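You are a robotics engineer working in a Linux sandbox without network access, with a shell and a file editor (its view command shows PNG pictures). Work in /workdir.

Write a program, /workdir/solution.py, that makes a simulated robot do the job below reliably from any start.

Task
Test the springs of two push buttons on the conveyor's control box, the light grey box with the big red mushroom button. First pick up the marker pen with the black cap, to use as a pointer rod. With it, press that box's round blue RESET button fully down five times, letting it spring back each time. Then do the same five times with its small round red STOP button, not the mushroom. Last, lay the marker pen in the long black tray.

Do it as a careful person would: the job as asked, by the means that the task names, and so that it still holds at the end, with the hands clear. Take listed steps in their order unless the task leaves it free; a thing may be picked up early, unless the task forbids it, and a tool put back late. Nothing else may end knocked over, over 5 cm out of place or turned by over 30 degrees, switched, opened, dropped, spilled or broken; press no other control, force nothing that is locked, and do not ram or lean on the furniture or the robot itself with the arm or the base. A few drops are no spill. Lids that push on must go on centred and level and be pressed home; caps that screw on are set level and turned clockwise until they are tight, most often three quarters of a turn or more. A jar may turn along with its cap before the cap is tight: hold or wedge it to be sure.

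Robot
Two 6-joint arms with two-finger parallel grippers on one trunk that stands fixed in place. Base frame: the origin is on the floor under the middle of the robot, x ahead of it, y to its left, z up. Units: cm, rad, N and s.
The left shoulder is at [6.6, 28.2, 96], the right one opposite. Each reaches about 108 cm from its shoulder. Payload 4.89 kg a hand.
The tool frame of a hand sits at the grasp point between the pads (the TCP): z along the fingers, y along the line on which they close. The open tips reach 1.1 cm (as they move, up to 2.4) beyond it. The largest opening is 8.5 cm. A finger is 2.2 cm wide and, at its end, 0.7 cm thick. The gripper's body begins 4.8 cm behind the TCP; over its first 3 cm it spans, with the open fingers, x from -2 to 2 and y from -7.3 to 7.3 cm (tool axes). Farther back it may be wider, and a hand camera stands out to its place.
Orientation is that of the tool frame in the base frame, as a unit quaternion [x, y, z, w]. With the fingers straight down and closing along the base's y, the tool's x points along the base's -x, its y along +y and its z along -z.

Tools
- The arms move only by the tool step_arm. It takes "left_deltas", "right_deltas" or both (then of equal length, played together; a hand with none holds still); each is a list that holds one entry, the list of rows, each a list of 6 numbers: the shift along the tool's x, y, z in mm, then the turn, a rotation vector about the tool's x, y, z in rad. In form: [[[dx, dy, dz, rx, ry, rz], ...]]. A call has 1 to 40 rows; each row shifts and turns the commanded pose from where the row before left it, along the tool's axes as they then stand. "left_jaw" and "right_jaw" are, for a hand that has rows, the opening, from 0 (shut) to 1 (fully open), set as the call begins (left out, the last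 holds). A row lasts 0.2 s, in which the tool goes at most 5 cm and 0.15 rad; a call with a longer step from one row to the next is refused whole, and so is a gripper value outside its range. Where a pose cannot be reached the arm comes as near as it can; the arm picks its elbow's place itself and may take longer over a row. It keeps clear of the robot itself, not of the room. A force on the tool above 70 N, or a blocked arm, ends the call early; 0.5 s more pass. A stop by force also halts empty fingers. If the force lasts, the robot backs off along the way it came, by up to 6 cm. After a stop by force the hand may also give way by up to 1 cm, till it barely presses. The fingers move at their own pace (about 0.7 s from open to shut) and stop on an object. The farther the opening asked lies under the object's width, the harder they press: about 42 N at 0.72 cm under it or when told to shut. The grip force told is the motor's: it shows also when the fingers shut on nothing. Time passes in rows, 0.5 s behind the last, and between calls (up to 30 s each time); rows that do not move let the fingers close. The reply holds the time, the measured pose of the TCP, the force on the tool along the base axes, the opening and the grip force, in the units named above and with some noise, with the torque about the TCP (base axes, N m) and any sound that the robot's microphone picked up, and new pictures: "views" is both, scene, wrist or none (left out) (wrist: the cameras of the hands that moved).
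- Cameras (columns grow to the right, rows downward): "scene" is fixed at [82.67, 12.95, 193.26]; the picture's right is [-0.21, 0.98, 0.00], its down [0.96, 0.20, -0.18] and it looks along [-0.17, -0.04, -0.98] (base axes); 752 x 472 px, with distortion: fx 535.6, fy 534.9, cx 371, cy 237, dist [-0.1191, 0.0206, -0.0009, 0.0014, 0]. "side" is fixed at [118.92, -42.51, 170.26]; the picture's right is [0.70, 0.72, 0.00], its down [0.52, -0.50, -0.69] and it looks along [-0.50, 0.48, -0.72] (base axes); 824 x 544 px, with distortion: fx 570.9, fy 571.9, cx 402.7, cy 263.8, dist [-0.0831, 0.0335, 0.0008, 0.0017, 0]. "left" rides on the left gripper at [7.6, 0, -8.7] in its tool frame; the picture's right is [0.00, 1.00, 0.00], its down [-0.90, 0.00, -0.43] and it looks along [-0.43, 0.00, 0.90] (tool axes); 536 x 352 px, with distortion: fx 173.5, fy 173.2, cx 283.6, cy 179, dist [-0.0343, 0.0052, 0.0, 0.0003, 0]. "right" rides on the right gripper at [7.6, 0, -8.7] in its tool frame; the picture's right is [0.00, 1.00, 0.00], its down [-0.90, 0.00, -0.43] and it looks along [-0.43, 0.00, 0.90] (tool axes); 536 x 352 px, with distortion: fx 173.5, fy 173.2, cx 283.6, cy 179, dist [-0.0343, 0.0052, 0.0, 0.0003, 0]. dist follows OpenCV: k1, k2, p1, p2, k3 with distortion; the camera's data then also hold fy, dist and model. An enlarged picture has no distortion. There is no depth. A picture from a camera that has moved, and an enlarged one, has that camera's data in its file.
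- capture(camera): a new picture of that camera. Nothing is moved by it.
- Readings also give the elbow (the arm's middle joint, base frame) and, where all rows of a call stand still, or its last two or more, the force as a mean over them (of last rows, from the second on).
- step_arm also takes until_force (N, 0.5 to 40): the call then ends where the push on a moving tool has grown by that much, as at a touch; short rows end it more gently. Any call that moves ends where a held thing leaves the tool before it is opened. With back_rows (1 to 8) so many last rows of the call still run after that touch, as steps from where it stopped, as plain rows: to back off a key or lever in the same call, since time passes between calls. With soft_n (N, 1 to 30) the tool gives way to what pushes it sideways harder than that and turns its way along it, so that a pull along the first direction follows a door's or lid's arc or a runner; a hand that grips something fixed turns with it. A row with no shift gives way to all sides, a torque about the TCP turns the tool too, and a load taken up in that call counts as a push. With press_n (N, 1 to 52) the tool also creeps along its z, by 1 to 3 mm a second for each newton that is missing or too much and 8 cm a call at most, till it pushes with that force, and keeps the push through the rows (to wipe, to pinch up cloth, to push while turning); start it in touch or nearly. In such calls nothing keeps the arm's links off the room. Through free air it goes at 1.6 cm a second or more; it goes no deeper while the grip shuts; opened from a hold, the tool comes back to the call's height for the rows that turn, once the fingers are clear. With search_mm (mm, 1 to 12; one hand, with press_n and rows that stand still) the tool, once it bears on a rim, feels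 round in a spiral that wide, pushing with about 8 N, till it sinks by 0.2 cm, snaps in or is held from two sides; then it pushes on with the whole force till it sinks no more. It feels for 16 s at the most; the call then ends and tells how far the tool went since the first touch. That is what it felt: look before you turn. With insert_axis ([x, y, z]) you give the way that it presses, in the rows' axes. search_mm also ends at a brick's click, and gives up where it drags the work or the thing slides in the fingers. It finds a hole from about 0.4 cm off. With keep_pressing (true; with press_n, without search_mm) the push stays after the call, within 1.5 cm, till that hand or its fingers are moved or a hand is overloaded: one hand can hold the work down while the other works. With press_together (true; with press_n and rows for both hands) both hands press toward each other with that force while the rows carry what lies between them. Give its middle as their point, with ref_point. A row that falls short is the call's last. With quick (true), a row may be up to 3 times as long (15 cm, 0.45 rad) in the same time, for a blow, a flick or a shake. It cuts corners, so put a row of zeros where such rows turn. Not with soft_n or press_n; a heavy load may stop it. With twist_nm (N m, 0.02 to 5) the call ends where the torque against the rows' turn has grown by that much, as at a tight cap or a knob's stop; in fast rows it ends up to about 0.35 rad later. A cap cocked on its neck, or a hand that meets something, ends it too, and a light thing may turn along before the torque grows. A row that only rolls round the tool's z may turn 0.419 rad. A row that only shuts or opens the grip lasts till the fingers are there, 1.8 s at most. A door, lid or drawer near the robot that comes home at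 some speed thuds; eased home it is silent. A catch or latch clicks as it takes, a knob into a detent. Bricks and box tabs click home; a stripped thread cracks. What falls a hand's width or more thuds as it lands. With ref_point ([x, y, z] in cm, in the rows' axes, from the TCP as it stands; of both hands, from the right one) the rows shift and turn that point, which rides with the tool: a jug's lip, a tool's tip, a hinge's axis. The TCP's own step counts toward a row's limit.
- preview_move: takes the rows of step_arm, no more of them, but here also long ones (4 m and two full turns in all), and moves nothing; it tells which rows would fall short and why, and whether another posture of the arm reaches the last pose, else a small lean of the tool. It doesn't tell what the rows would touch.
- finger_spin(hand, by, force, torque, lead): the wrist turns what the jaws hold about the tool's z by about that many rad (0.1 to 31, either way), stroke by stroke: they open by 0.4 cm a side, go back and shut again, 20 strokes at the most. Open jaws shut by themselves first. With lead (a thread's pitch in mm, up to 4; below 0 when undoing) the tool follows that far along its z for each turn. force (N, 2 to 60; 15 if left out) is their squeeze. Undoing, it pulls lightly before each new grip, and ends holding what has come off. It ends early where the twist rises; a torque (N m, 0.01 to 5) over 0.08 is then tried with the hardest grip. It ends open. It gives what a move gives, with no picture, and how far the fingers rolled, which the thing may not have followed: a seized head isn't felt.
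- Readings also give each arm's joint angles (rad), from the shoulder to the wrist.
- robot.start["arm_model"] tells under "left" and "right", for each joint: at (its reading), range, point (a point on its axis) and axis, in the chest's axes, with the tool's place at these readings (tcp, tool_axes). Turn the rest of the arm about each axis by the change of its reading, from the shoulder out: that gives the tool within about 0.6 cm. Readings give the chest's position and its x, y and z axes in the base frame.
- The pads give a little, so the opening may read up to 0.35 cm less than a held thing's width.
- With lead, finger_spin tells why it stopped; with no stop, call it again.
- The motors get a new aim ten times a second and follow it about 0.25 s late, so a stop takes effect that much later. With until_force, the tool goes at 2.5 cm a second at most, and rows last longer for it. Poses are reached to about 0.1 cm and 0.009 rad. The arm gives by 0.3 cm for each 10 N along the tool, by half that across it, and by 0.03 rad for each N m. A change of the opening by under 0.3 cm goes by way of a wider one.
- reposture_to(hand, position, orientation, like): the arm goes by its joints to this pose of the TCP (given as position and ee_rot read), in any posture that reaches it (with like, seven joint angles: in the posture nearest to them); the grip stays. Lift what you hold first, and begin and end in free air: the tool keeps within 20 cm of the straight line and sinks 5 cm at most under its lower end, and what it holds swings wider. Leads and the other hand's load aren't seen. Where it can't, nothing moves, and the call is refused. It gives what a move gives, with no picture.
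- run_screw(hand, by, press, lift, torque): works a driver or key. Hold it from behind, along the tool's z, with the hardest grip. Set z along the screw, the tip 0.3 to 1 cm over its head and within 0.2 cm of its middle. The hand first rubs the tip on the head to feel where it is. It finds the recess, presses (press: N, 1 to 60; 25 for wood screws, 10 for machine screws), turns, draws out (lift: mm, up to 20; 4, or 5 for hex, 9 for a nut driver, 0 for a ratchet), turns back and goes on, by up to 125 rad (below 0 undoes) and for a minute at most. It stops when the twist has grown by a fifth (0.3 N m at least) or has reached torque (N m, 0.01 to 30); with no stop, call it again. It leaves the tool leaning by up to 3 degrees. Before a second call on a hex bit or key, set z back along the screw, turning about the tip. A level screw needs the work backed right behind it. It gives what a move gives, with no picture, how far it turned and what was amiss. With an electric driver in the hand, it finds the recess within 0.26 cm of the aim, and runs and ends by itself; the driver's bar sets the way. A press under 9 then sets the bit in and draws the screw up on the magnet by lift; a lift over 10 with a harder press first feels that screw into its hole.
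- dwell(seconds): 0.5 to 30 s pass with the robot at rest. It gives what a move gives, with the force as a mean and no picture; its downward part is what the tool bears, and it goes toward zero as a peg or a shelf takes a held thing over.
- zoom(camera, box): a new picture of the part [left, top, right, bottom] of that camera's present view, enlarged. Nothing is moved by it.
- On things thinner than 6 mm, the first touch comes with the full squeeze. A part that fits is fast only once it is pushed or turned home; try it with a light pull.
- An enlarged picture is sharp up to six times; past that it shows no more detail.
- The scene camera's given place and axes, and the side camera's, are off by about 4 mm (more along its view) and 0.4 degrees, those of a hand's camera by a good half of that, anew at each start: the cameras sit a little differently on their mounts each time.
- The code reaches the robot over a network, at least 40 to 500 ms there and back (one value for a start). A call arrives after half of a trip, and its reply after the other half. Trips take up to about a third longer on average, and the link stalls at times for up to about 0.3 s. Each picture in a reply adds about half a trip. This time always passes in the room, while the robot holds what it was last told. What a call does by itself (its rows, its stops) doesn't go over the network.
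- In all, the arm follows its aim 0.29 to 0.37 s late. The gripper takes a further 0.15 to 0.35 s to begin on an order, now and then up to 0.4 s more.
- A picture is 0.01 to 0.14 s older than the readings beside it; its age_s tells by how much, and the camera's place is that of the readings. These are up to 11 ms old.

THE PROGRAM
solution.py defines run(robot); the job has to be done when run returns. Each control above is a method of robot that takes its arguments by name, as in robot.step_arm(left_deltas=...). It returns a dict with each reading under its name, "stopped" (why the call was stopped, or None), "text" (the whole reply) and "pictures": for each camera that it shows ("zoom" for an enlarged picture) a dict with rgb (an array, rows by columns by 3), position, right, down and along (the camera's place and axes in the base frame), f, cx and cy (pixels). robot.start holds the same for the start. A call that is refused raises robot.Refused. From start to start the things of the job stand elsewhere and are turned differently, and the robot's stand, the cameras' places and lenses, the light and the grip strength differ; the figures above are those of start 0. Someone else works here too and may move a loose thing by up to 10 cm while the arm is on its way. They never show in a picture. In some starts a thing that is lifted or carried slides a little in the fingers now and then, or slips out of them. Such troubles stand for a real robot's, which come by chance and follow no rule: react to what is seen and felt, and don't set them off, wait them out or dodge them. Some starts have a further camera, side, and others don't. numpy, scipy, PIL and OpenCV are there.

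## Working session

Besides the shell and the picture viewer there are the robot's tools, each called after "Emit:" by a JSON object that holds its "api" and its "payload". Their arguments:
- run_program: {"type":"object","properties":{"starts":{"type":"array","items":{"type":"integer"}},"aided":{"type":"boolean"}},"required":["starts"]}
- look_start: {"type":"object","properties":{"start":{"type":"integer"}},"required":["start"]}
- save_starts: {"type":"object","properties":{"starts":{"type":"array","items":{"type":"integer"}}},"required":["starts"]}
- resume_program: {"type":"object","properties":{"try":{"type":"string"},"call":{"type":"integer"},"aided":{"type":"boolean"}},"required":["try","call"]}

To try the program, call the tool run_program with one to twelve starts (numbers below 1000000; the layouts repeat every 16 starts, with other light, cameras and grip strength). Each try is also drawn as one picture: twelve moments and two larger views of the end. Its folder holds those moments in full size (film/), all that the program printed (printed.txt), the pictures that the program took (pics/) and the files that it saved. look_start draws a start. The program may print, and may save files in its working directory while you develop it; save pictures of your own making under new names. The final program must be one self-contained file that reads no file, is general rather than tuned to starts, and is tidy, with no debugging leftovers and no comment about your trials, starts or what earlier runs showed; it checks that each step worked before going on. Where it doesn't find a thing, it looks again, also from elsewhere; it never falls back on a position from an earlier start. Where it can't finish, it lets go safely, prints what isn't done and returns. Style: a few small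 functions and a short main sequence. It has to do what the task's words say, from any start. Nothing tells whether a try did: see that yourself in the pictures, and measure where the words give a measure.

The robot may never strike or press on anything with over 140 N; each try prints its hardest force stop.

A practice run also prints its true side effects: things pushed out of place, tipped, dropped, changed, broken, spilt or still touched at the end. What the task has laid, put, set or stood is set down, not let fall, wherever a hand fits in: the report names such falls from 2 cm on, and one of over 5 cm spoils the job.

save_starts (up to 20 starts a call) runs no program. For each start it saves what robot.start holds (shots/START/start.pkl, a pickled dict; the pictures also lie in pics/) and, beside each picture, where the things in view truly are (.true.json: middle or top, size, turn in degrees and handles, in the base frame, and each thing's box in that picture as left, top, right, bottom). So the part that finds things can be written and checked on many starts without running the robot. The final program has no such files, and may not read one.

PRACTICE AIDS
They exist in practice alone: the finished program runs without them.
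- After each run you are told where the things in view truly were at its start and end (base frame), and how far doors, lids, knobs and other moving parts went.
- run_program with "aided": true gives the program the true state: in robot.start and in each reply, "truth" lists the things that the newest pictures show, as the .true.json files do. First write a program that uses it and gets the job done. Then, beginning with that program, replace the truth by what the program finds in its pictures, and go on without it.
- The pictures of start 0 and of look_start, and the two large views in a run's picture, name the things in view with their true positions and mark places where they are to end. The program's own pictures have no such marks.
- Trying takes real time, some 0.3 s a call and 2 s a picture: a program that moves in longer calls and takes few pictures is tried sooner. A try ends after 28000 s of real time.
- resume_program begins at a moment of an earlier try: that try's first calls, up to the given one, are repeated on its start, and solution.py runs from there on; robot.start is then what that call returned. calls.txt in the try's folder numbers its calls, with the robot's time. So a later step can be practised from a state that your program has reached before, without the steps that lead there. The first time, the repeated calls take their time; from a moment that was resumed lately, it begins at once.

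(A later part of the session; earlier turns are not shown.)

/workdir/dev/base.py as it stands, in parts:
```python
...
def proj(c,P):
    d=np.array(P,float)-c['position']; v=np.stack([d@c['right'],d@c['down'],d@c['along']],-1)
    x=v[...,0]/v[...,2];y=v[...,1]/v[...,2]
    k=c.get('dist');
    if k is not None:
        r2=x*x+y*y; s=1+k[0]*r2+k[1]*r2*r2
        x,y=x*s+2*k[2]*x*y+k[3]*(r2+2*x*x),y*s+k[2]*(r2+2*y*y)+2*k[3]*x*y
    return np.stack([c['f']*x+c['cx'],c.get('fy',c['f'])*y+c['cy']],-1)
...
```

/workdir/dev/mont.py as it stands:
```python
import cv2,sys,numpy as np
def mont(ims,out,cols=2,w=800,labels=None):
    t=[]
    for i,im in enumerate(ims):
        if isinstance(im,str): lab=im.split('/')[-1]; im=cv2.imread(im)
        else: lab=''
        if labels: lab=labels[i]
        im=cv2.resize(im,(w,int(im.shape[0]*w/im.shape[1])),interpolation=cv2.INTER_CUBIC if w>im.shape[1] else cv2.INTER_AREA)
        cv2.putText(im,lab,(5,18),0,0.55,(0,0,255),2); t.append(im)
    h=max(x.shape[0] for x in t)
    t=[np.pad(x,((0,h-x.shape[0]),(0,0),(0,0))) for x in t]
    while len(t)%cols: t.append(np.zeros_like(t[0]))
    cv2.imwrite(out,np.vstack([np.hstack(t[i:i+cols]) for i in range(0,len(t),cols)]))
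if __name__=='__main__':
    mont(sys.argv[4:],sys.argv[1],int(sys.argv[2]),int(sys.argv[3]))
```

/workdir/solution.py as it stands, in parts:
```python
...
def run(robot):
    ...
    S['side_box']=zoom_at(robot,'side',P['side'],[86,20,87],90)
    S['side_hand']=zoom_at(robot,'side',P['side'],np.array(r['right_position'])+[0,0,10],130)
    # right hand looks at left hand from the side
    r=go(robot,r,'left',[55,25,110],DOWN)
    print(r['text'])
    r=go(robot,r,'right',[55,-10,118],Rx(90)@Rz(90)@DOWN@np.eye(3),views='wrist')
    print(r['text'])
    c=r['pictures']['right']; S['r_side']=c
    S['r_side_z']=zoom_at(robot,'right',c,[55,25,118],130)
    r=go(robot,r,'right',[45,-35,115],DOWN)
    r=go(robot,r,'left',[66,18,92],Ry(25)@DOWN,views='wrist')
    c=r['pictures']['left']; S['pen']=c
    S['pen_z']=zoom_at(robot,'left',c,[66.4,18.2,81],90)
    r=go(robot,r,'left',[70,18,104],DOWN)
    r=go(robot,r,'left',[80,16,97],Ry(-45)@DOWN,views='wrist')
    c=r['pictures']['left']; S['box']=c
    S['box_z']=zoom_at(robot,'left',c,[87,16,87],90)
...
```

View /workdir/pics/a.png

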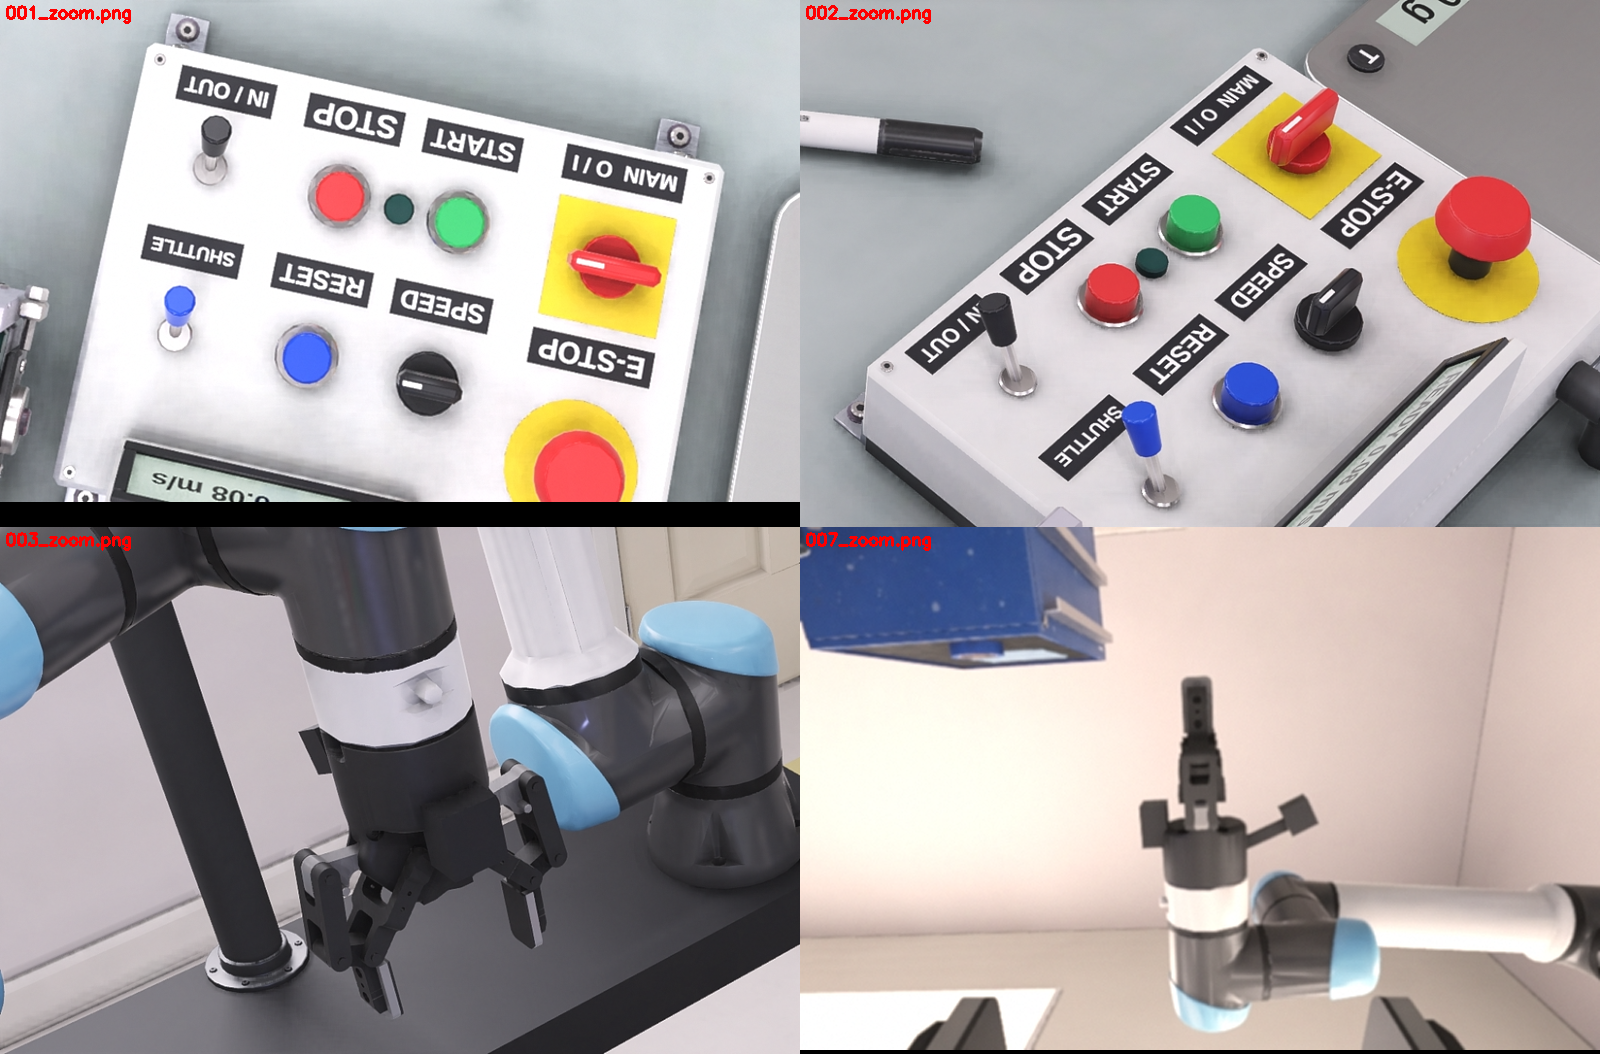

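View /workdir/pics/b.png

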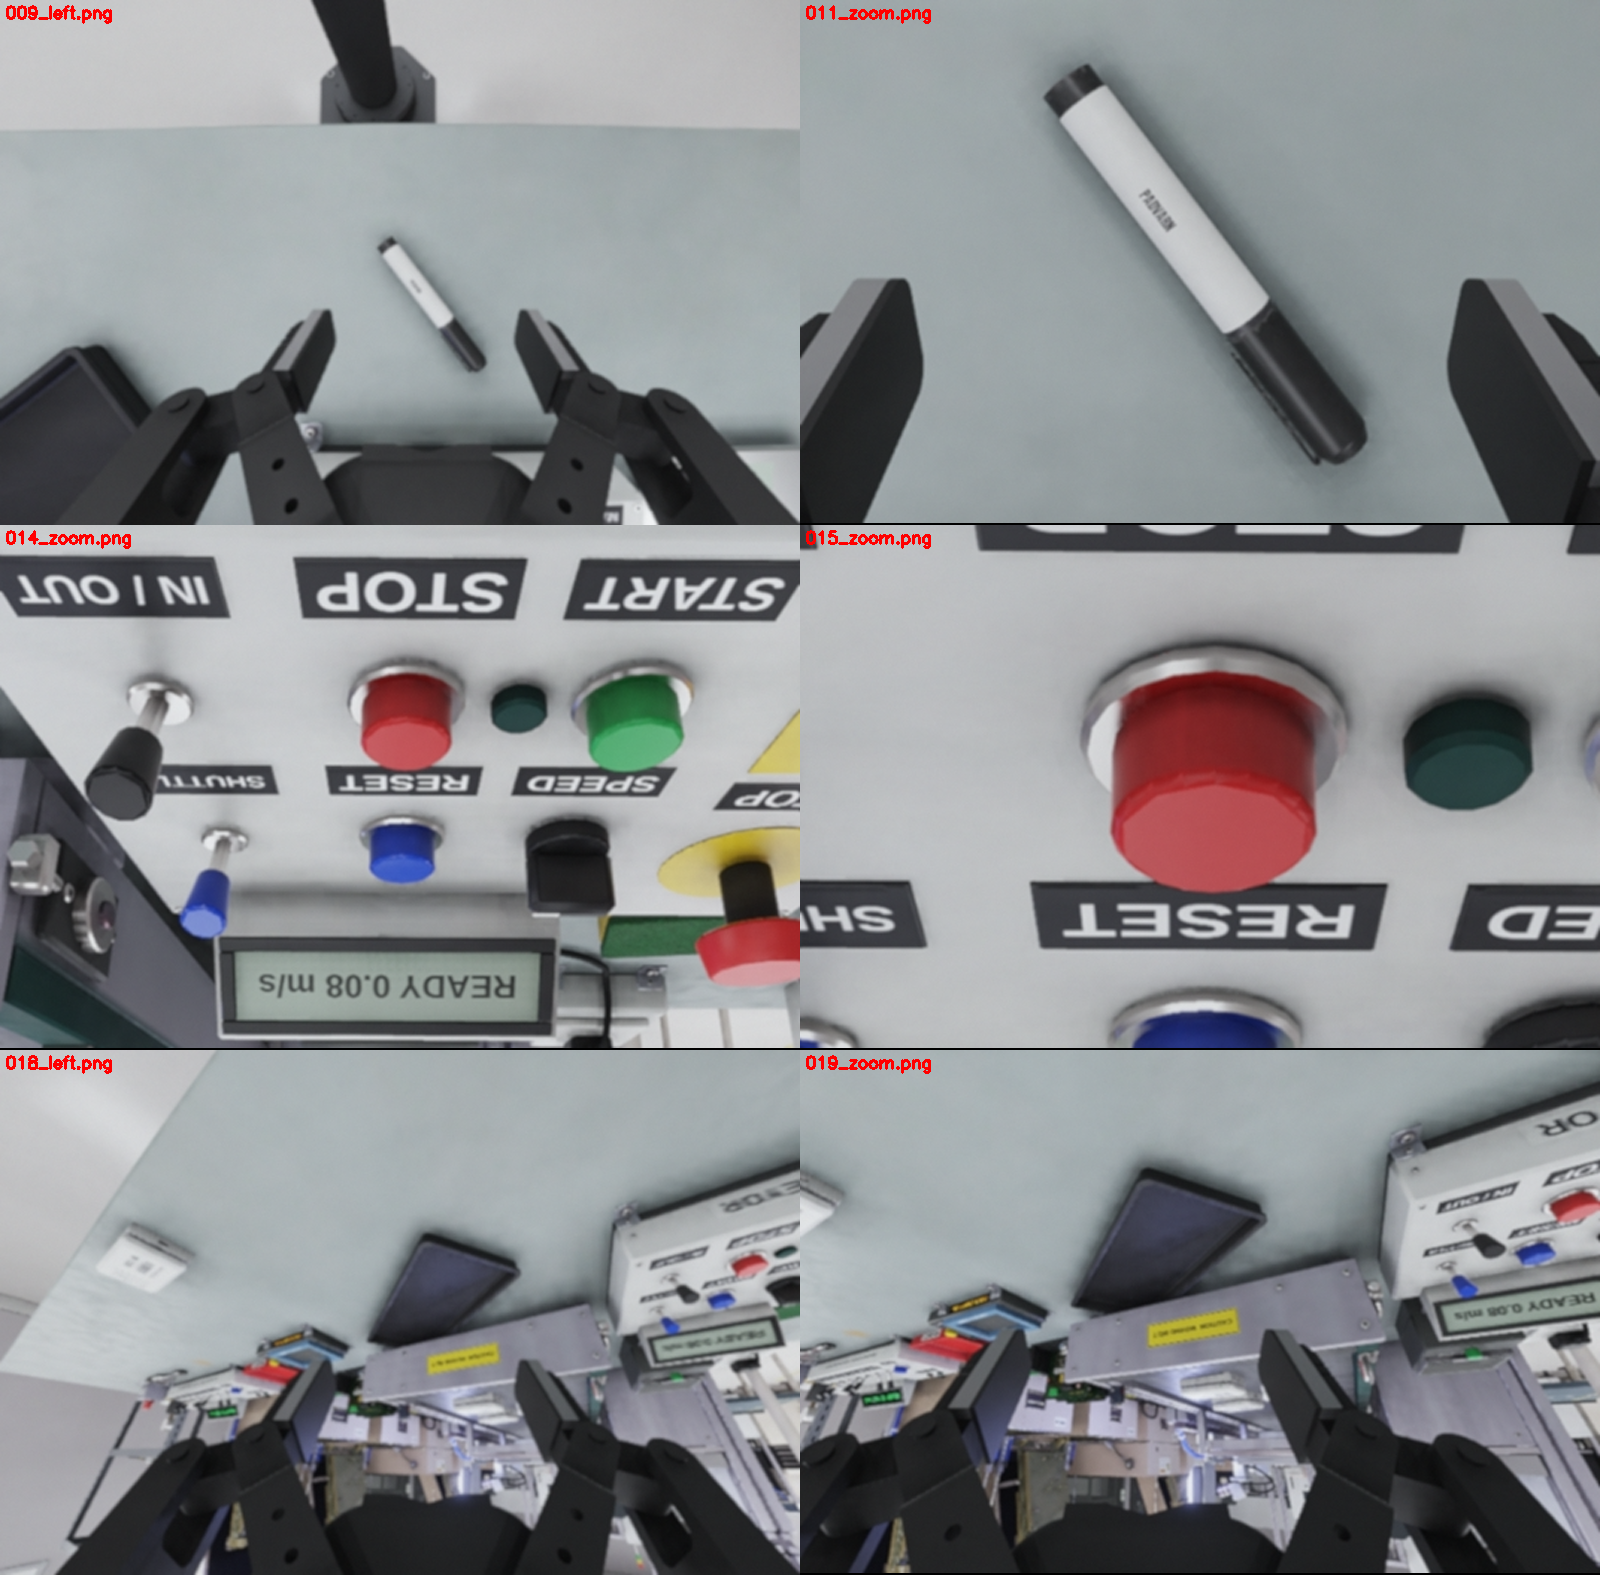

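```bash
cd /workdir; cat > dev/m1.py <<'E'
import sys; sys.path.insert(0,'dev')
from base import *
from mont import mont
S=pickle.load(open('runs/002_start0/S.pkl','rb'))
def plane(c,o,a,b,ra,rb,res):
    A=np.arange(ra[0],ra[1],1/res);B=np.arange(rb[0],rb[1],1/res)
    P=np.array(o)+A[None,:,None]*np.array(a)+B[:,None,None]*np.array(b)
    uv=proj(c,P).astype(np.float32)
    im=cv2.remap(c['rgb'][...,::-1].copy(),uv[...,0],uv[...,1],cv2.INTER_CUBIC)
    st=2 if res>12 else 5
    for x in range(int(np.ceil(ra[0]/st))*st,ra[1],st):
        u=int((x-ra[0])*res); im[:,u]=im[:,u]*0.6+np.array([0,0,100]); cv2.putText(im,str(x),(u-8,10),0,0.35,(255,0,0),1)
    for x in range(int(np.ceil(rb[0]/st))*st,rb[1],st):
        u=int((x-rb[0])*res); im[u]=im[u]*0.6+np.array([0,0,100]); cv2.putText(im,str(x),(0,u+4),0,0.35,(255,0,0),1)
    return im
if __name__=='__main__':
    a=plane(S['r_side_z'],[54.95,25.24,110.1],[-1,0,0],[0,0,-1],(-12,24),(-34,5),18)
    b=plane(S['pen_z'],[66.4,18.2,80.9],[np.cos(np.radians(38)),np.sin(np.radians(38)),0],[np.sin(np.radians(38)),-np.cos(np.radians(38)),0],(-8,8),(-4,4),50)
    mont([a,b],'pics/a.png',2,750)
E
python3 dev/m1.py
```

```text
(no output)
```

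View /workdir/pics/a.png

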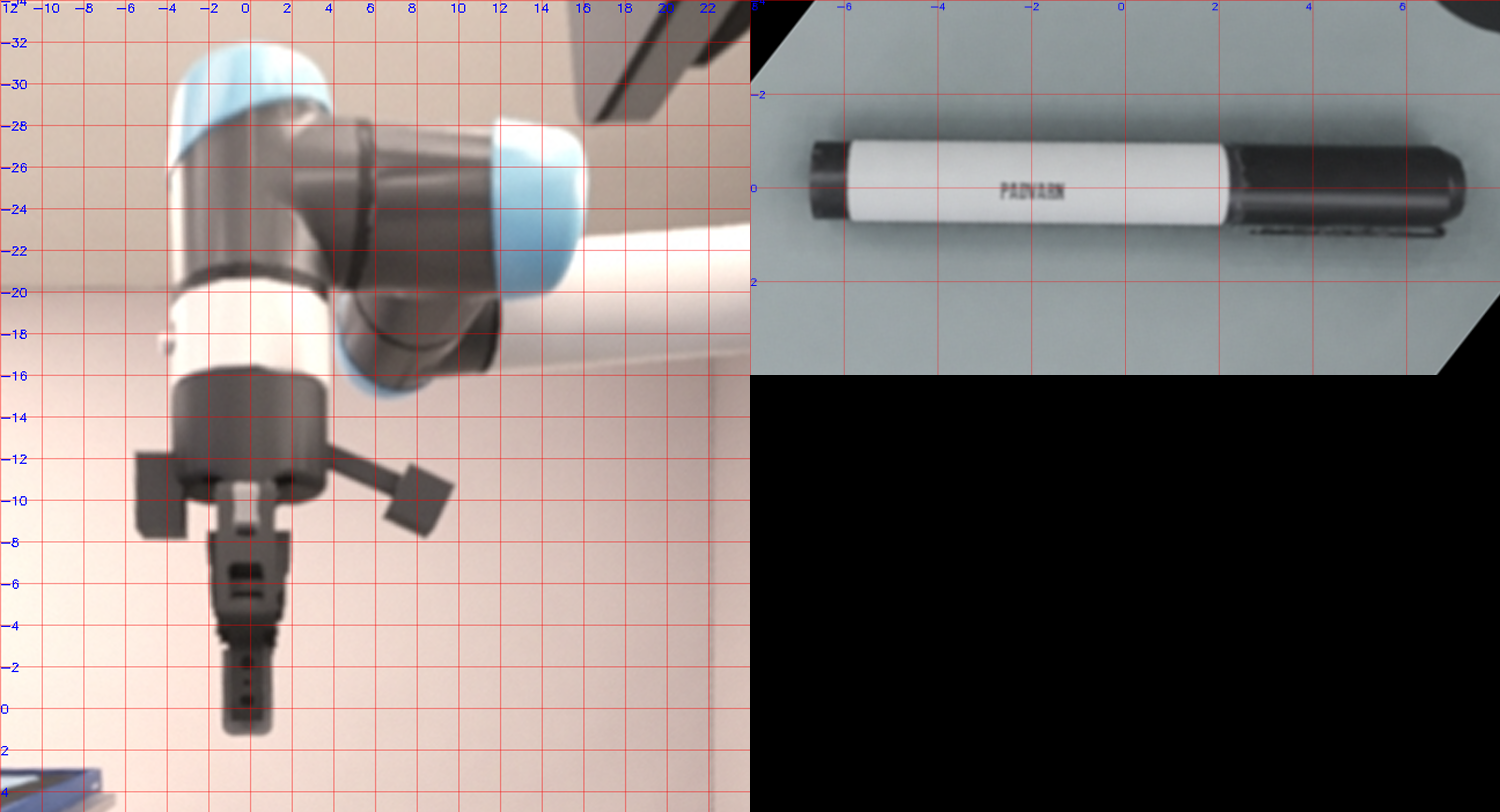

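```bash
cd /workdir; cat > dev/m2.py <<'E'
import sys; sys.path.insert(0,'dev')
from m1 import *
st=pickle.load(open('shots/0/start.pkl','rb'))['pictures']
st2=pickle.load(open('shots/2/start.pkl','rb'))['pictures']
a=plane(st['scene'],[84,16,95],[0,1,0],[1,0,0],(-85,35),(-15,35),8)
b=plane(S['conv_z'],[84+5,16,80],[0,1,0],[0,0,-1],(-65,5),(-25,5),13)
c=plane(st['scene'],[84,16,86],[0,1,0],[1,0,0],(-25,45),(-15,25),13.5)
d=plane(st2['scene'],[79,21,95],[0,1,0],[1,0,0],(-85,35),(-15,55),8)
mont([a,b,c,d],'pics/a.png',2,900)
E
python3 dev/m2.py
```

```text
(no output)
```

View /workdir/pics/a.png

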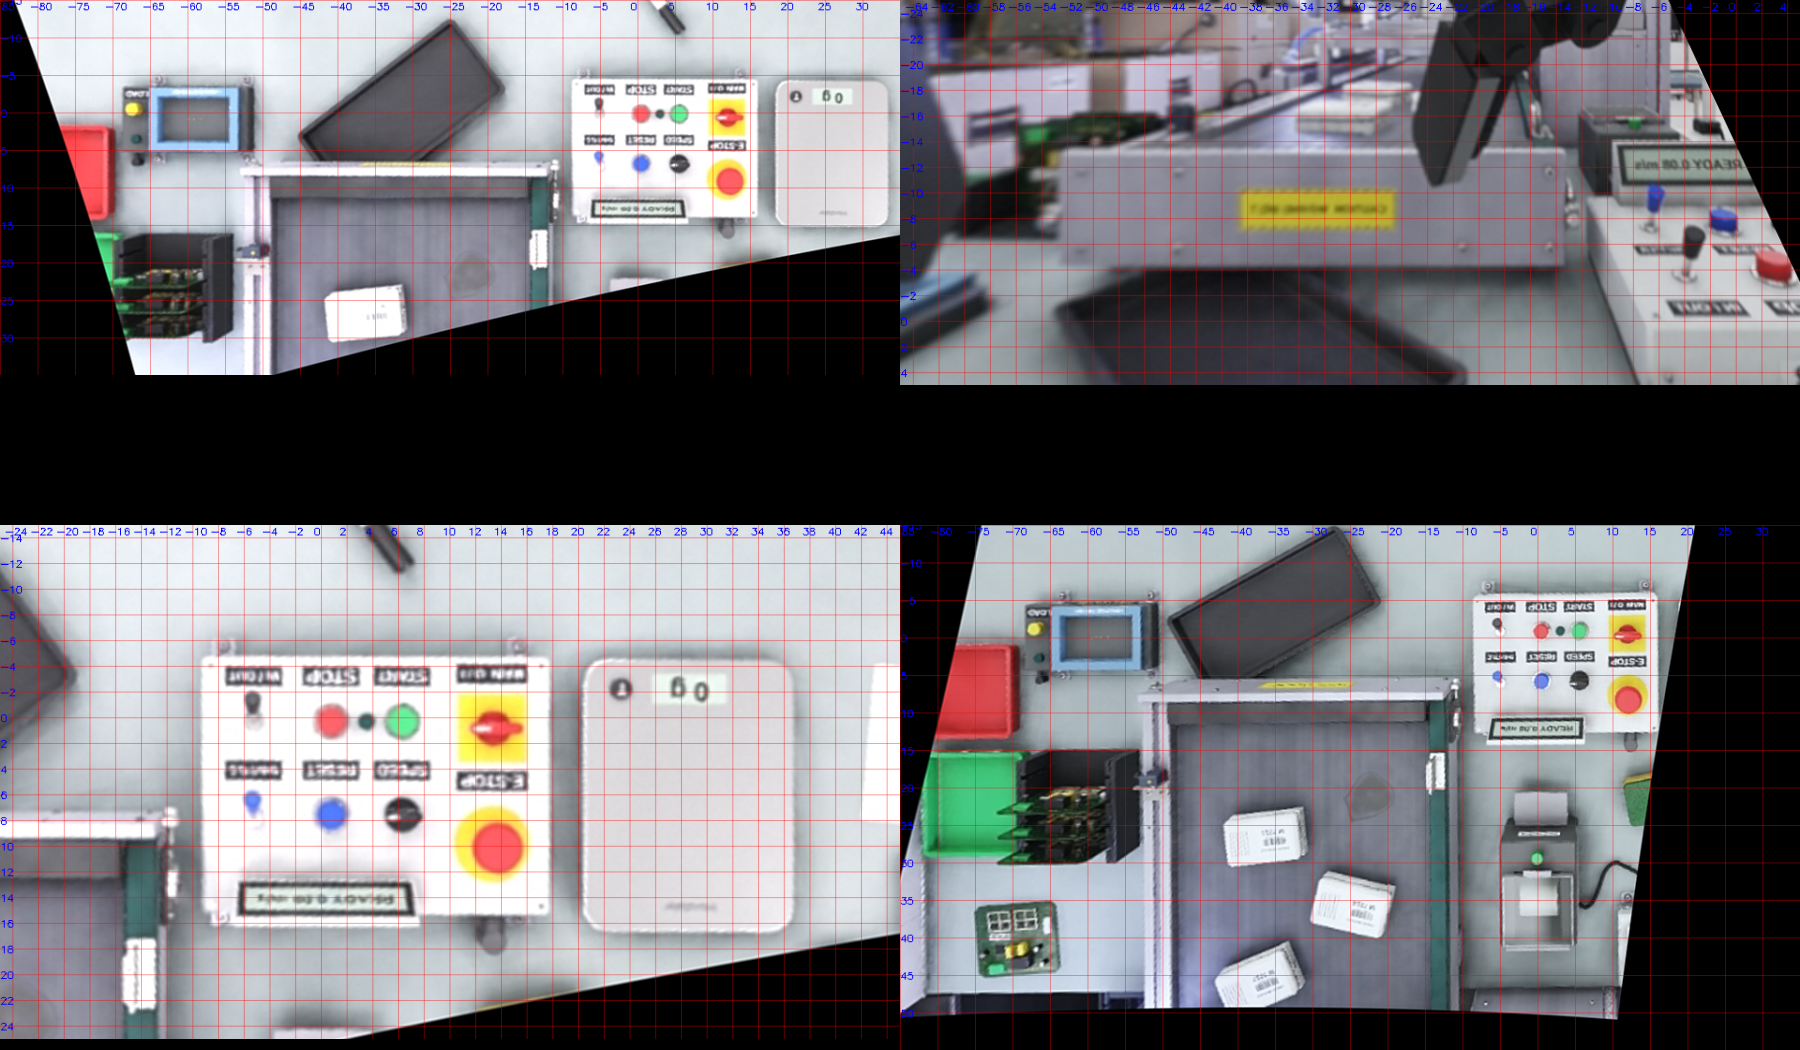

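```bash
cd /workdir; cat > dev/core.py <<'E'
import itertools
from collections import namedtuple

import cv2
import numpy as np
from scipy.spatial.transform import Rotation

UP = np.array([0.0, 0.0, 1.0])

PEN_HALF, PEN_RADIUS = 6.75, 0.9
TRAY_OUTER, TRAY_INNER, TRAY_RIM, TRAY_FLOOR = np.array([14.5, 6.75]), np.array([14.0, 6.25]), 2.2, 0.4
BUTTON_TOP, BUTTON_TRAVEL = 7.4, 0.4
BUTTONS = {"RESET": (7.2, 0.0, BUTTON_TOP), "STOP": (0.0, 0.0, BUTTON_TOP)}
BELT_TOP = 12.9
# Fixed things around the control box: x from, x to, y from, y to, height.
FIXTURES = np.array([
    (-5.0, 15.0, -10.0, 17.0, 6.0),      # control box
    (-2.6, 8.2, -6.9, -5.1, 10.4),       # toggle switches
    (-2.0, 12.0, 10.0, 15.0, 10.5),      # main switch, mushroom
    (5.6, 8.8, 3.9, 7.1, 8.8),           # speed dial
    (12.5, 15.5, -7.5, 7.0, 11.5),       # display
    (7.4, 70.0, -54.5, -12.0, BELT_TOP),  # conveyor
    (10.0, 70.0, -55.0, -50.0, 18.0),    # its guide rail and sensor
    (-5.0, 17.0, 19.5, 37.0, 2.0),       # scale
    (-6.0, 7.0, -77.0, -56.0, 6.0),      # test fixture
])
# The hand as balls in its tool frame: x, y, z, radius.
FINGER_BALLS = [(0, s * y, z, r) for s in (-1, 1) for y, z, r in ((1.7, 1.3, 1.1), (2.0, -0.8, 1.2))]
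HAND_BALLS = [(0, s * y, z, r) for s in (-1, 1) for y, z, r in ((2.6, -3.5, 1.8), (4.0, -6.5, 2.1))] + [
    (0, 0, -7, 2.8), (0, 0, -12.5, 4), (0, 0, -18, 4.2), (0, 0, -24, 5), (0, 0, -28, 4.5),
    (-4.0, 0, -10, 2.6), (8, 0, -10, 2.2)]
FINGER_TIP, FINGER_HALF_WIDTH = 2.35, 1.1


def unit(v):
    return v / np.linalg.norm(v, axis=-1, keepdims=True)


def dot(a, b):
    return np.sum(a * b, axis=-1)


def heading(yaw):
    return np.stack([np.cos(yaw), np.sin(yaw), np.zeros_like(yaw)], -1)


def turn(axis, angle):
    v = np.asarray(axis) * np.asarray(angle)[..., None]
    return Rotation.from_rotvec(v.reshape(-1, 3)).as_matrix().reshape(*v.shape, 3)


def frame(x, z):
    x, z = np.broadcast_arrays(x, z)
    return np.stack([x, np.cross(z, x), z], -1)


def grid(*axes):
    return [a.ravel() for a in np.meshgrid(*axes, indexing="ij")]


class Block(namedtuple("Block", "centre yaw half top")):
    """An upright box standing on the floor."""

    def local(self, points):
        return ((points - self.centre) @ turn(UP, self.yaw))[..., :2]

    def distance(self, points):
        beyond = np.concatenate([np.abs(self.local(points)) - self.half, points[..., 2:] - self.top], -1)
        return np.linalg.norm(np.maximum(beyond, 0), axis=-1) + np.minimum(beyond.max(-1), 0)


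class Linkage:
    """Closed-form posture of one arm, elbow up."""

    def __init__(self, model, chest):
        points, across = np.array(model["point"]), np.array(model["axis"][1])
        flat = points - np.outer(points @ across, across)
        self.base = points[0] + chest
        self.offset = (points[6] - points[0]) @ across
        self.upper, self.fore = (np.linalg.norm(flat[i] - flat[j]) for i, j in ((3, 1), (4, 3)))
        self.hinge = abs((points[6] - points[5]) @ model["axis"][5])
        self.tool = abs((points[5] - model["tcp"]) @ model["axis"][6])
        self.roll_limit = model["range"][6][1]

    def wrist(self, p, z):
        w = p - self.tool * z - self.base
        yaw = np.arctan2(w[..., 1], w[..., 0]) - np.arcsin(np.clip(self.offset / np.hypot(w[..., 0], w[..., 1]), -1, 1))
        across = heading(yaw + np.pi / 2)
        return w, across, unit(np.cross(z, across))

    def roll(self, p, R):
        hinge = self.wrist(p, R[..., 2])[2]
        return np.arctan2(dot(R[..., 1], hinge), -dot(R[..., 0], hinge))

    def rolled(self, p, z, roll):
        hinge = self.wrist(p, z)[2]
        return frame(-np.cos(roll)[..., None] * hinge - np.sin(roll)[..., None] * np.cross(z, hinge), z)

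    def posture(self, p, R):
        """Ease of the poses (below 0 out of reach, from 1 on comfortable) and points along the links."""
        w, across, hinge = self.wrist(p, R[..., 2])
        outer = w - self.hinge * hinge
        inner = outer - self.offset * across
        span = np.linalg.norm(inner, axis=-1)
        lift = np.arccos(np.clip((span**2 + self.upper**2 - self.fore**2) / (2 * span * self.upper), -1, 1))
        elbow = self.upper * (np.cos(lift)[..., None] * unit(inner) + np.sin(lift)[..., None] * np.cross(unit(inner), across))
        ease = np.min([(self.upper + self.fore - 0.7 - span) / 4, (span - 22) / 12,
                       (self.roll_limit - 0.05 - np.abs(self.roll(p, R))) / 0.2,
                       (0.92 - np.abs(dot(R[..., 2], across))) / 0.15], axis=0)
        return ease, self.base + np.stack([outer, inner, (2 * inner + elbow) / 3], -2)


Grip = namedtuple("Grip", "centre axis")  # the pen in the tool frame; axis points to the pressing end


def planned_grip(lean):
    """The pen lying across the finger tips of a hand that leans by this angle."""
    axis = np.array([np.cos(lean), 0, np.sin(lean)])
    corner = np.array([-FINGER_HALF_WIDTH, 0, FINGER_TIP])
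    depth = PEN_RADIUS - 0.15
    centre = corner + depth * np.cross(axis, [0, -1, 0]) * -1
    return Grip(centre + axis * np.clip(depth / np.tan(2 * lean + 1e-6), -1, FINGER_HALF_WIDTH), axis)


def holding_pose(grip, centre, axis, back):
    """Tool poses that put the pen at centre along axis, with the hand on its `back` side."""
    own_back = unit(np.cross([0, -1, 0], grip.axis)) * -1
    R = frame(axis, back) @ frame(grip.axis, own_back).T
    return centre - R @ grip.centre, R
E
python3 - <<'E'
import sys; sys.path.insert(0,'/workdir/dev')
from core import *
import pickle
st=pickle.load(open('/workdir/shots/0/start.pkl','rb'))
for h in('left','right'):
    L=Linkage(st['arm_model'][h],np.array(st['chest position'])); print(vars(L))
    p=np.array(st[h+'_position']);R=Rotation.from_quat(st[h+'_ee_rot']).as_matrix()
    print(L.roll(p,R),L.posture(p,R),st[h+'_elbow'], L.rolled(p,R[:,2],L.roll(p,R)).round(3))
for a in (0,20,30,40,45): print(a,planned_grip(np.radians(a)))
g=planned_grip(np.radians(40))
print(holding_pose(g,np.array([0,0,.9]),np.array([1.,0,0]),UP))
E
```

```text
{'base': array([ 6.  , 41.99, 96.  ]), 'offset': np.float64(-13.402921999999998), 'upper': np.float64(42.50377842952806), 'fore': np.float64(39.202772582494646), 'hinge': np.float64(10.005239999999999), 'tool': np.float64(24.202844000000002), 'roll_limit': 3.05433}
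0.040853827792137254 (np.float64(2.86654385746677), array([[ 37.20310839,  29.85136134, 143.322844  ],
       [ 36.65570002,  43.24309992, 143.322844  ],
       [ 23.73299598,  42.71486408, 141.45559521]])) [-2.17, 41.04, 137.93] [[-1.  0.  0.]
 [ 0.  1.  0.]
 [-0.  0. -1.]]
{'base': array([  6.  , -42.01,  96.  ]), 'offset': np.float64(13.400963999999998), 'upper': np.float64(42.4959235620406), 'fore': np.float64(39.19655341898198), 'hinge': np.float64(10.001312999999998), 'tool': np.float64(24.20629), 'roll_limit': 3.05433}
0.4410524982941552 (np.float64(3.089875403273366), array([[ 37.73578403, -12.20947529, 138.12629   ],
       [ 43.45654137, -24.32800539, 138.12629   ],
       [ 31.64172897, -29.90538765, 138.2300712 ]])) [7.94, -40.4, 138.17] [[-1.  0.  0.]
 [ 0.  1.  0.]
 [-0.  0. -1.]]
0 Grip(centre=array([0. , 0. , 3.1]), axis=array([1., 0., 0.]))
20 Grip(centre=array([-0.51660527,  0.        ,  3.36047165]), axis=array([0.93969262, 0.        , 0.34202014]))
30 Grip(centre=array([-1.10000087,  0.        ,  3.2160249 ]), axis=array([0.8660254, 0.       , 0.5      ]))
40 Grip(centre=array([-1.48078557,  0.        ,  3.00953843]), axis=array([0.76604444, 0.        , 0.64278761]))
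45 Grip(centre=array([-1.63033062,  0.        ,  2.88032956]), axis=array([0.70710678, 0.        , 0.70710678]))
(array([-0.80014646,  0.        ,  4.15727081]), array([[ 0.76604444,  0.        ,  0.64278761],
       [ 0.        , -1.        ,  0.        ],
       [ 0.64278761,  0.        , -0.76604444]]))
```

```bash
cd /workdir; python3 - <<'E'
s=open('dev/core.py').read()
s=s[:s.index('Grip = namedtuple')]
s+='''class Grip(namedtuple("Grip", "centre axis")):
    """The pen in the tool frame; axis points to the pressing end."""

    @classmethod
    def leaning(cls, lean):
        """The grip that a hand leaning by this angle gets on a lying pen."""
        axis, back = np.array([np.cos(lean), 0, np.sin(lean)]), np.array([np.sin(lean), 0, -np.cos(lean)])
        depth = PEN_RADIUS - 0.15
        along = (min(depth / np.tan(lean + 1e-6), 2 * FINGER_HALF_WIDTH) - depth * np.tan(lean)) / 2
        return cls(np.array([-FINGER_HALF_WIDTH, 0, FINGER_TIP]) + depth * back + along * axis, axis)

    def balls(self):
        return [(*(self.centre + s * self.axis), PEN_RADIUS) for s in np.linspace(-6, 6, 5)]

    def pose(self, centre, axis, back):
        """Tool poses that put the pen at centre along axis, with the hand on its `back` side."""
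        R = frame(axis, back) @ frame(self.axis, unit(np.cross([0, 1, 0], self.axis))).T
        return centre - R @ self.centre, R


Pen = namedtuple("Pen", "centre axis")  # axis points to the cap


class Room:
    """The table and what stands on it, placed by the control box."""

    def __init__(self, origin, yaw):
        self.origin, self.yaw, self.tray = origin, yaw, None
        self.table = origin[2]

    def point(self, local):
        return self.origin + np.asarray(local) @ turn(UP, self.yaw).T

    def blocks(self):
        return [Block(self.point([(x0 + x1) / 2, (y0 + y1) / 2, 0]), self.yaw, np.array([x1 - x0, y1 - y0]) / 2, top)
                for x0, x1, y0, y1, top in FIXTURES]

    def gap(self, points, radii):
        """Smallest distance of balls from the fixed things."""
        return np.min([(b.distance(points) - radii).min(-1) for b in self.blocks()], axis=0)


def placed(balls, p, R):
    balls = np.array(balls, float)
    return p[..., None, :] + balls[:, :3] @ np.swapaxes(R, -1, -2), balls[:, 3]


class Dropped(Exception):
    """The pen has left the fingers."""


class Failed(Exception):
    """A step did not work."""


class Arm:
    def __init__(self, robot, name):
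        self.robot, self.name, self.reading, self.grip = robot, name, robot.start, None
        self.linkage = Linkage(robot.start["arm_model"][name], np.array(robot.start["chest position"]))

    def read(self, what):
        return np.array(self.reading[f"{self.name}_{what}"], float)

    @property
    def pose(self):
        return self.read("position"), Rotation.from_quat(self.read("ee_rot")).as_matrix()

    def rating(self, room, p, R):
        """How well the arm takes these poses: below 0 not at all, from 1 on with room to spare."""
        ease, links = self.linkage.posture(p, R)
        hand, radii = placed(HAND_BALLS, p, R)
        gap = np.min([room.gap(hand, radii), room.gap(links, 6.0) - 1, (links[..., 2] - 7 - room.table).min(-1)], axis=0)
        return np.minimum(ease, (gap - 0.5) / 2)

    def follow(self, ps, Rs, jaw=None, **options):
        """Moves the tool through these poses; returns why it was stopped, if it was."""
        p, R = self.pose
        rows = []
        for q, S in zip(ps, Rs):
            rows.append([*(10 * R.T @ (q - p)), *Rotation.from_matrix(R.T @ S).as_rotvec()])
            p, R = q, S
        if jaw is not None:
            options[f"{self.name}_jaw"] = jaw / 8.5
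        for part in np.array_split(np.array(rows), -(-len(rows) // 40)):
            self.reading = self.robot.step_arm(**{f"{self.name}_deltas": [part.tolist()]}, **options)
            if self.grip and self.read("gripper_width") < 1.0:
                self.grip = None
                raise Dropped()
            if self.reading["stopped"]:
                return self.reading["stopped"]

    def shift(self, by, step=4.0, rest=0, **options):
        p, R = self.pose
        n = int(np.linalg.norm(by) / step) + 1
        parts = [*np.arange(1, n + 1) / n] + [1.0] * rest
        return self.follow([p + s * np.asarray(by) for s in parts], [R] * len(parts), **options)

    def route(self, p, R, height):
        """Poses from here to p, R by way of this height; the last joint never passes its stop."""
        p0, R0 = self.pose
        roll0, roll = self.linkage.roll(p0, R0), self.linkage.roll(p, R)
        over0, over = (np.array([*q[:2], max(q[2], height)]) for q in (p0, p))
        s = np.linspace(0, 1, 400)[:, None]
        qs = over0 + s * (over - over0)
        Ss = self.linkage.rolled(qs, unit(R0[:, 2] + s * (R[:, 2] - R0[:, 2])), roll0 + s[:, 0] * (roll - roll0))
        qs = np.vstack([p0 + s * (over0 - p0), qs, over + s * (p - over)])
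        Ss = np.vstack([[R0] * len(s), Ss, [R] * len(s)])
        turns = Rotation.from_matrix(np.swapaxes(Ss[:-1], 1, 2) @ Ss[1:]).magnitude()
        cost = np.cumsum(np.maximum(np.linalg.norm(np.diff(qs, axis=0), axis=1) / 3.5, turns / 0.125))
        picks = 1 + np.searchsorted(cost, np.linspace(0, cost[-1], int(cost[-1]) + 2)[1:])
        return qs[picks], Ss[picks]

    def travel(self, room, p, R, **options):
        """Goes to a pose by the lowest route that keeps clear of the room."""
        balls = FINGER_BALLS + (self.grip.balls() if self.grip else [])

        def rated(height):
            ps, Rs = self.route(p, R, room.table + height)
            points, radii = placed(balls, ps, Rs)
            gap = np.minimum(room.gap(points, radii), (points[..., 2] - radii).min(-1) - room.table - 2)
            rating = np.minimum(self.rating(room, ps, Rs), gap / 3)
            return min(rating.min() - min(rating[0], rating[-1], 1), 0) - 0.004 * height, ps, Rs

        _, ps, Rs = max(map(rated, range(0, 36, 3)), key=lambda r: r[0])
        stopped = self.follow(ps, Rs, **options)
        if stopped or np.linalg.norm(self.pose[0] - p) > 2:
            raise Failed(f"the {self.name} arm did not get to {p.round()}: {stopped}")

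    def settle(self, p, R):
        for _ in range(3):
            q, S = self.pose
            if np.linalg.norm(q - p) < 0.08 and Rotation.from_matrix(S.T @ R).magnitude() < 0.01:
                return
            self.follow(*self.route(p, R, 0))
'''
open('dev/core.py','w').write(s)
E
cat dev/core.py > solution.py; cat >> solution.py <<'E'

def truth(arm,name):
    return next(t for t in arm.reading['truth'] if t['name']==name)
def show(arm,tag):
    p,R=arm.pose
    t=truth(arm,'marker pen')
    print(tag,'t',arm.reading['clock'],'tcp',p,'F',arm.read('force'),'w',arm.read('gripper_width'),arm.read('finger_force'),'pen',t['centre'],t['yaw'],t['tilt'],t['foot_top_z'],'in tool',(R.T@(t['centre']-p)).round(2),'btn',truth(arm,'reset button')['now'],arm.reading['stopped'])
def zoom(arm,P,half,S,tag):
    c=arm.robot.capture(camera=arm.name)['pictures'][arm.name]
    d=P-c['position']; u=c['cx']+c['f']*(d@c['right'])/(d@c['along']); v=c['cy']+c['f']*(d@c['down'])/(d@c['along'])
    r=arm.robot.zoom(camera=arm.name,box=[int(u-half),int(v-half*.66),int(u+half),int(v+half*.66)])
    S[tag]=(c,r['pictures']['zoom'],arm.pose,r['truth'])
def run(robot):
    import pickle
    S={}
    arm=Arm(robot,'left')
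    room=Room(np.array(truth(arm,'belt stop button')['centre'])-[0,0,6.8],0.0)
    t=truth(arm,'marker pen'); pen=Pen(np.array(t['centre']),heading(np.radians(t['yaw'])))
    g=Grip.leaning(np.radians(40)); print(g)
    p,R=g.pose(pen.centre,pen.axis,UP)
    print(p,R,arm.rating(room,p,R))
    arm.travel(room,p+5*UP,R,jaw=4.0); show(arm,'pre'); print(arm.pose[0]-p-5*UP)
    arm.settle(p+5*UP,R); show(arm,'pre'); print(arm.pose[0]-p-5*UP)
    zoom(arm,pen.centre,100,S,'pre')
    arm.shift(-5*UP,step=1.5); show(arm,'down'); arm.settle(p,R); show(arm,'down')
    arm.shift(0*UP,jaw=0.0,rest=4); show(arm,'shut'); print(arm.reading['text'])
    arm.grip=g
    zoom(arm,pen.centre+2*pen.axis,120,S,'shut')
    arm.shift(5*UP,step=2); show(arm,'lift')
    b=room.point(BUTTONS['RESET'])
    p,R=g.pose(b+(PEN_HALF+2)*UP,-UP,np.array([-1.,0,0]))
    print(p,R,arm.rating(room,p,R))
    arm.travel(room,p,R); show(arm,'over'); arm.settle(p,R); show(arm,'over')
    zoom(arm,b+4*UP,120,S,'over')
    arm.shift(-1.7*UP,rest=3); show(arm,'near')
    for i in range(14):
        arm.follow([arm.pose[0]-0.1*UP]*6,[arm.pose[1]]*6); show(arm,'step')
        if arm.read('force')[2]>20: break
    print(arm.reading['text'])
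    zoom(arm,b+4*UP,120,S,'pressed')
    arm.shift(2*UP); show(arm,'up')
    for f in (3,8,15):
        arm.shift(-3*UP,step=0.2,until_force=f); show(arm,f'until {f}'); print(arm.reading['text'])
        arm.shift(0*UP,rest=2); show(arm,'rest')
        arm.shift(1.5*UP); show(arm,'up')
    pickle.dump(S,open('S.pkl','wb'))
E
```

```text
(no output)
```

Emit:
{"api": "run_program", "payload": {"starts": [0], "aided": true}}

```text
start 0: the program ran to its end; ended at 73 s after 43 calls; force stops 0; side effects: marker is still touched; picture: runs/003_start0/film.png
truly, at the start (base frame, cm): marker pen middle [66.4, 18.2, 80.9], turned 38.0 degrees; reset button middle [91.2, 16.0, 86.8], slid to -0.0 (shut 0.0, open 0.4); belt stop button middle [84.0, 16.0, 86.8], slid to -0.0 (shut 0.0, open 0.4); black parts tray top [84.0, -19.9, 80.4], turned 127.0 degrees
truly, at the end (base frame, cm): marker pen middle [91.3, 16.2, 95.0], turned -180.0 degrees; reset button middle [91.2, 16.0, 86.8], slid to -0.0 (shut 0.0, open 0.4); belt stop button middle [84.0, 16.0, 86.8], slid to -0.0 (shut 0.0, open 0.4); black parts tray top [84.0, -19.9, 80.4], turned 127.0 degrees; shuttle switch middle [90.3, 10.0, 88.6], turned to -25.0 degrees (shut -25.0, open 25.0); belt speed dial middle [91.2, 21.5, 87.2], turned to 90.0 degrees (shut 0.0, open 180.0); belt direction switch middle [82.8, 10.0, 88.6], turned to -25.0 degrees (shut -25.0, open 25.0); belt start button middle [84.0, 21.5, 86.8], slid to -0.0 (shut 0.0, open 0.4); emergency stop button middle [93.5, 28.5, 88.9], slid to 0.0 (shut 0.0, open 0.8); main switch middle [84.5, 28.5, 87.4], turned to 90.0 degrees (shut 0.0, open 90.0); print button middle [115.4, 15.5, 89.7], slid to -0.0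 (shut 0.0, open 0.4); kitchen scale tare button middle [81.4, 39.5, 81.9], slid to -0.0 (shut 0.0, open 0.2); sponge middle [110.0, 33.0, 81.6]; kitchen scale middle [90.0, 45.0, 80.9], turned -90.0 degrees; label printer middle [118.5, 15.5, 84.5], turned -90.0 degrees; printer cover middle [123.4, 15.5, 89.8], turned to -0.0 degrees (shut 0.0, open 100.0)
truly, parts that move: reset button slides from 0 (shut) to 4 (open) mm: -0 at the start, -0 to 4 on the way, -0 at the end; belt stop button slides from 0 (shut) to 4 (open) mm: -0 at the start, -0 to -0 on the way, -0 at the end; belt start button slides from 0 (shut) to 4 (open) mm: -0 at the start, -0 to -0 on the way, -0 at the end; belt direction switch turns from -25 (shut) to 25 (open) degrees: -25 at the start, -25 to -25 on the way, -25 at the end; main switch turns from 0 (shut) to 90 (open) degrees: 90 at the start, 90 to 90 on the way, 90 at the end; belt speed dial turns from 0 (shut) to 180 (open) degrees: 90 at the start, 90 to 90 on the way, 90 at the end; shuttle switch turns from -25 (shut) to 25 (open) degrees: -25 at the start, -25 to -25 on the way, -25 at the end; kitchen scale tare button slides from 0 (shut) to 2 (open) mm: -0 at the start, -0 to -0 on the way, -0 at the end
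125.58]
right_position: [46.77, -7.94, 113.93]
right_ee_rot: [0.0, 1.0, 0.0, 0.0]
right_force: [-0.3, -0.2, -1.0]
right_moment: [0.01, 0.01, 0.0]
right_gripper_width: 8.55
right_finger_force: 0.0
right_joint angles: [0.442, 0.051, 0.0, 1.527, 1.58, 1.571, 0.442]
right_elbow: [7.94, -40.4, 138.17]
left joints allow a turn about the tool's z of: [3.142, -2.793]
chest position: [-0.0, -0.01, 96.0]
chest axes: [[1.0, 0.0, 0.0], [0.0, 1.0, 0.0], [0.0, 0.0, 1.0]]
heard: click
stopped in row 13 (left hand): the force on the tool changed by as much as was asked; the commanded pose now lies on the row's line, as far along as the tool got
rest t 65.3 tcp [89.37 16.1  94.59] F [ 0.7 -1.   2.9] w 1.66 42.1 pen [91.3, 16.2, 93.8] -179.0 86 [87.0, 100.6] in tool [-0.62  0.09  1.99] btn 0.37 None
up t 66.4 tcp [89.36 16.23 96.04] F [0.2 0.1 0.4] w 1.66 41.7 pen [91.2, 16.4, 95.3] 180.0 86 [88.5, 102.1] in tool [-0.61  0.16  1.89] btn -0.0 None
until 15 t 70.2 tcp [89.39 16.03 94.56] F [ 1.1 -0.3  1.7] w 1.66 41.7 pen [91.3, 16.2, 93.8] 177.0 86 [87.0, 100.6] in tool [-0.61  0.16  1.96] btn 0.36 stopped in row 15 (left hand): the force on the tool changed by as much as was asked; the commanded pose now lies on the row's line, as far along as the tool got
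clock: 70.2
left_position: [89.39, 16.03, 94.56]
left_ee_rot: [-0.002, 0.903, 0.003, 0.431]
left_force: [1.1, -0.3, 1.7]
left_moment: [0.02, -0.11, -0.01]
left_gripper_width: 1.66
left_finger_force: 41.7
left_joint angles: [0.19, 0.803, 0.0, 1.41, 3.093, 1.726, 0.122]
left_elbow: [35.77, 35.49, 125.67]
right_position: [46.77, -7.94, 113.92]
right_ee_rot: [0.0, 1.0, 0.0, 0.0]
right_force: [0.0, 0.1, 0.7]
right_moment: [-0.03, -0.01, 0.0]
right_gripper_width: 8.55
right_finger_force: 0.1
right_joint angles: [0.442, 0.051, 0.0, 1.529, 1.58, 1.571, 0.442]
right_elbow: [7.94, -40.4, 138.17]
left joints allow a turn about the tool's z of: [3.142, -2.793]
chest position: [-0.0, -0.01, 96.0]
chest axes: [[1.0, 0.0, 0.0], [0.0, 1.0, 0.0], [0.0, 0.0, 1.0]]
heard: click
stopped in row 15 (left hand): the force on the tool changed by as much as was asked; the commanded pose now lies on the row's line, as far along as the tool got
rest t 71.7 tcp [89.43 16.05 94.54] F [ 1.9 -0.3  2.3] w 1.66 41.9 pen [91.3, 16.2, 93.8] -180.0 86 [87.0, 100.6] in tool [-0.63  0.14  1.91] btn 0.4 None
up t 72.7 tcp [89.42 16.05 95.78] F [-1.2  1.3  0.7] w 1.66 42.2 pen [91.3, 16.2, 95.0] -180.0 85 [88.2, 101.8] in tool [-0.61  0.14  1.94] btn -0.0 None
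```

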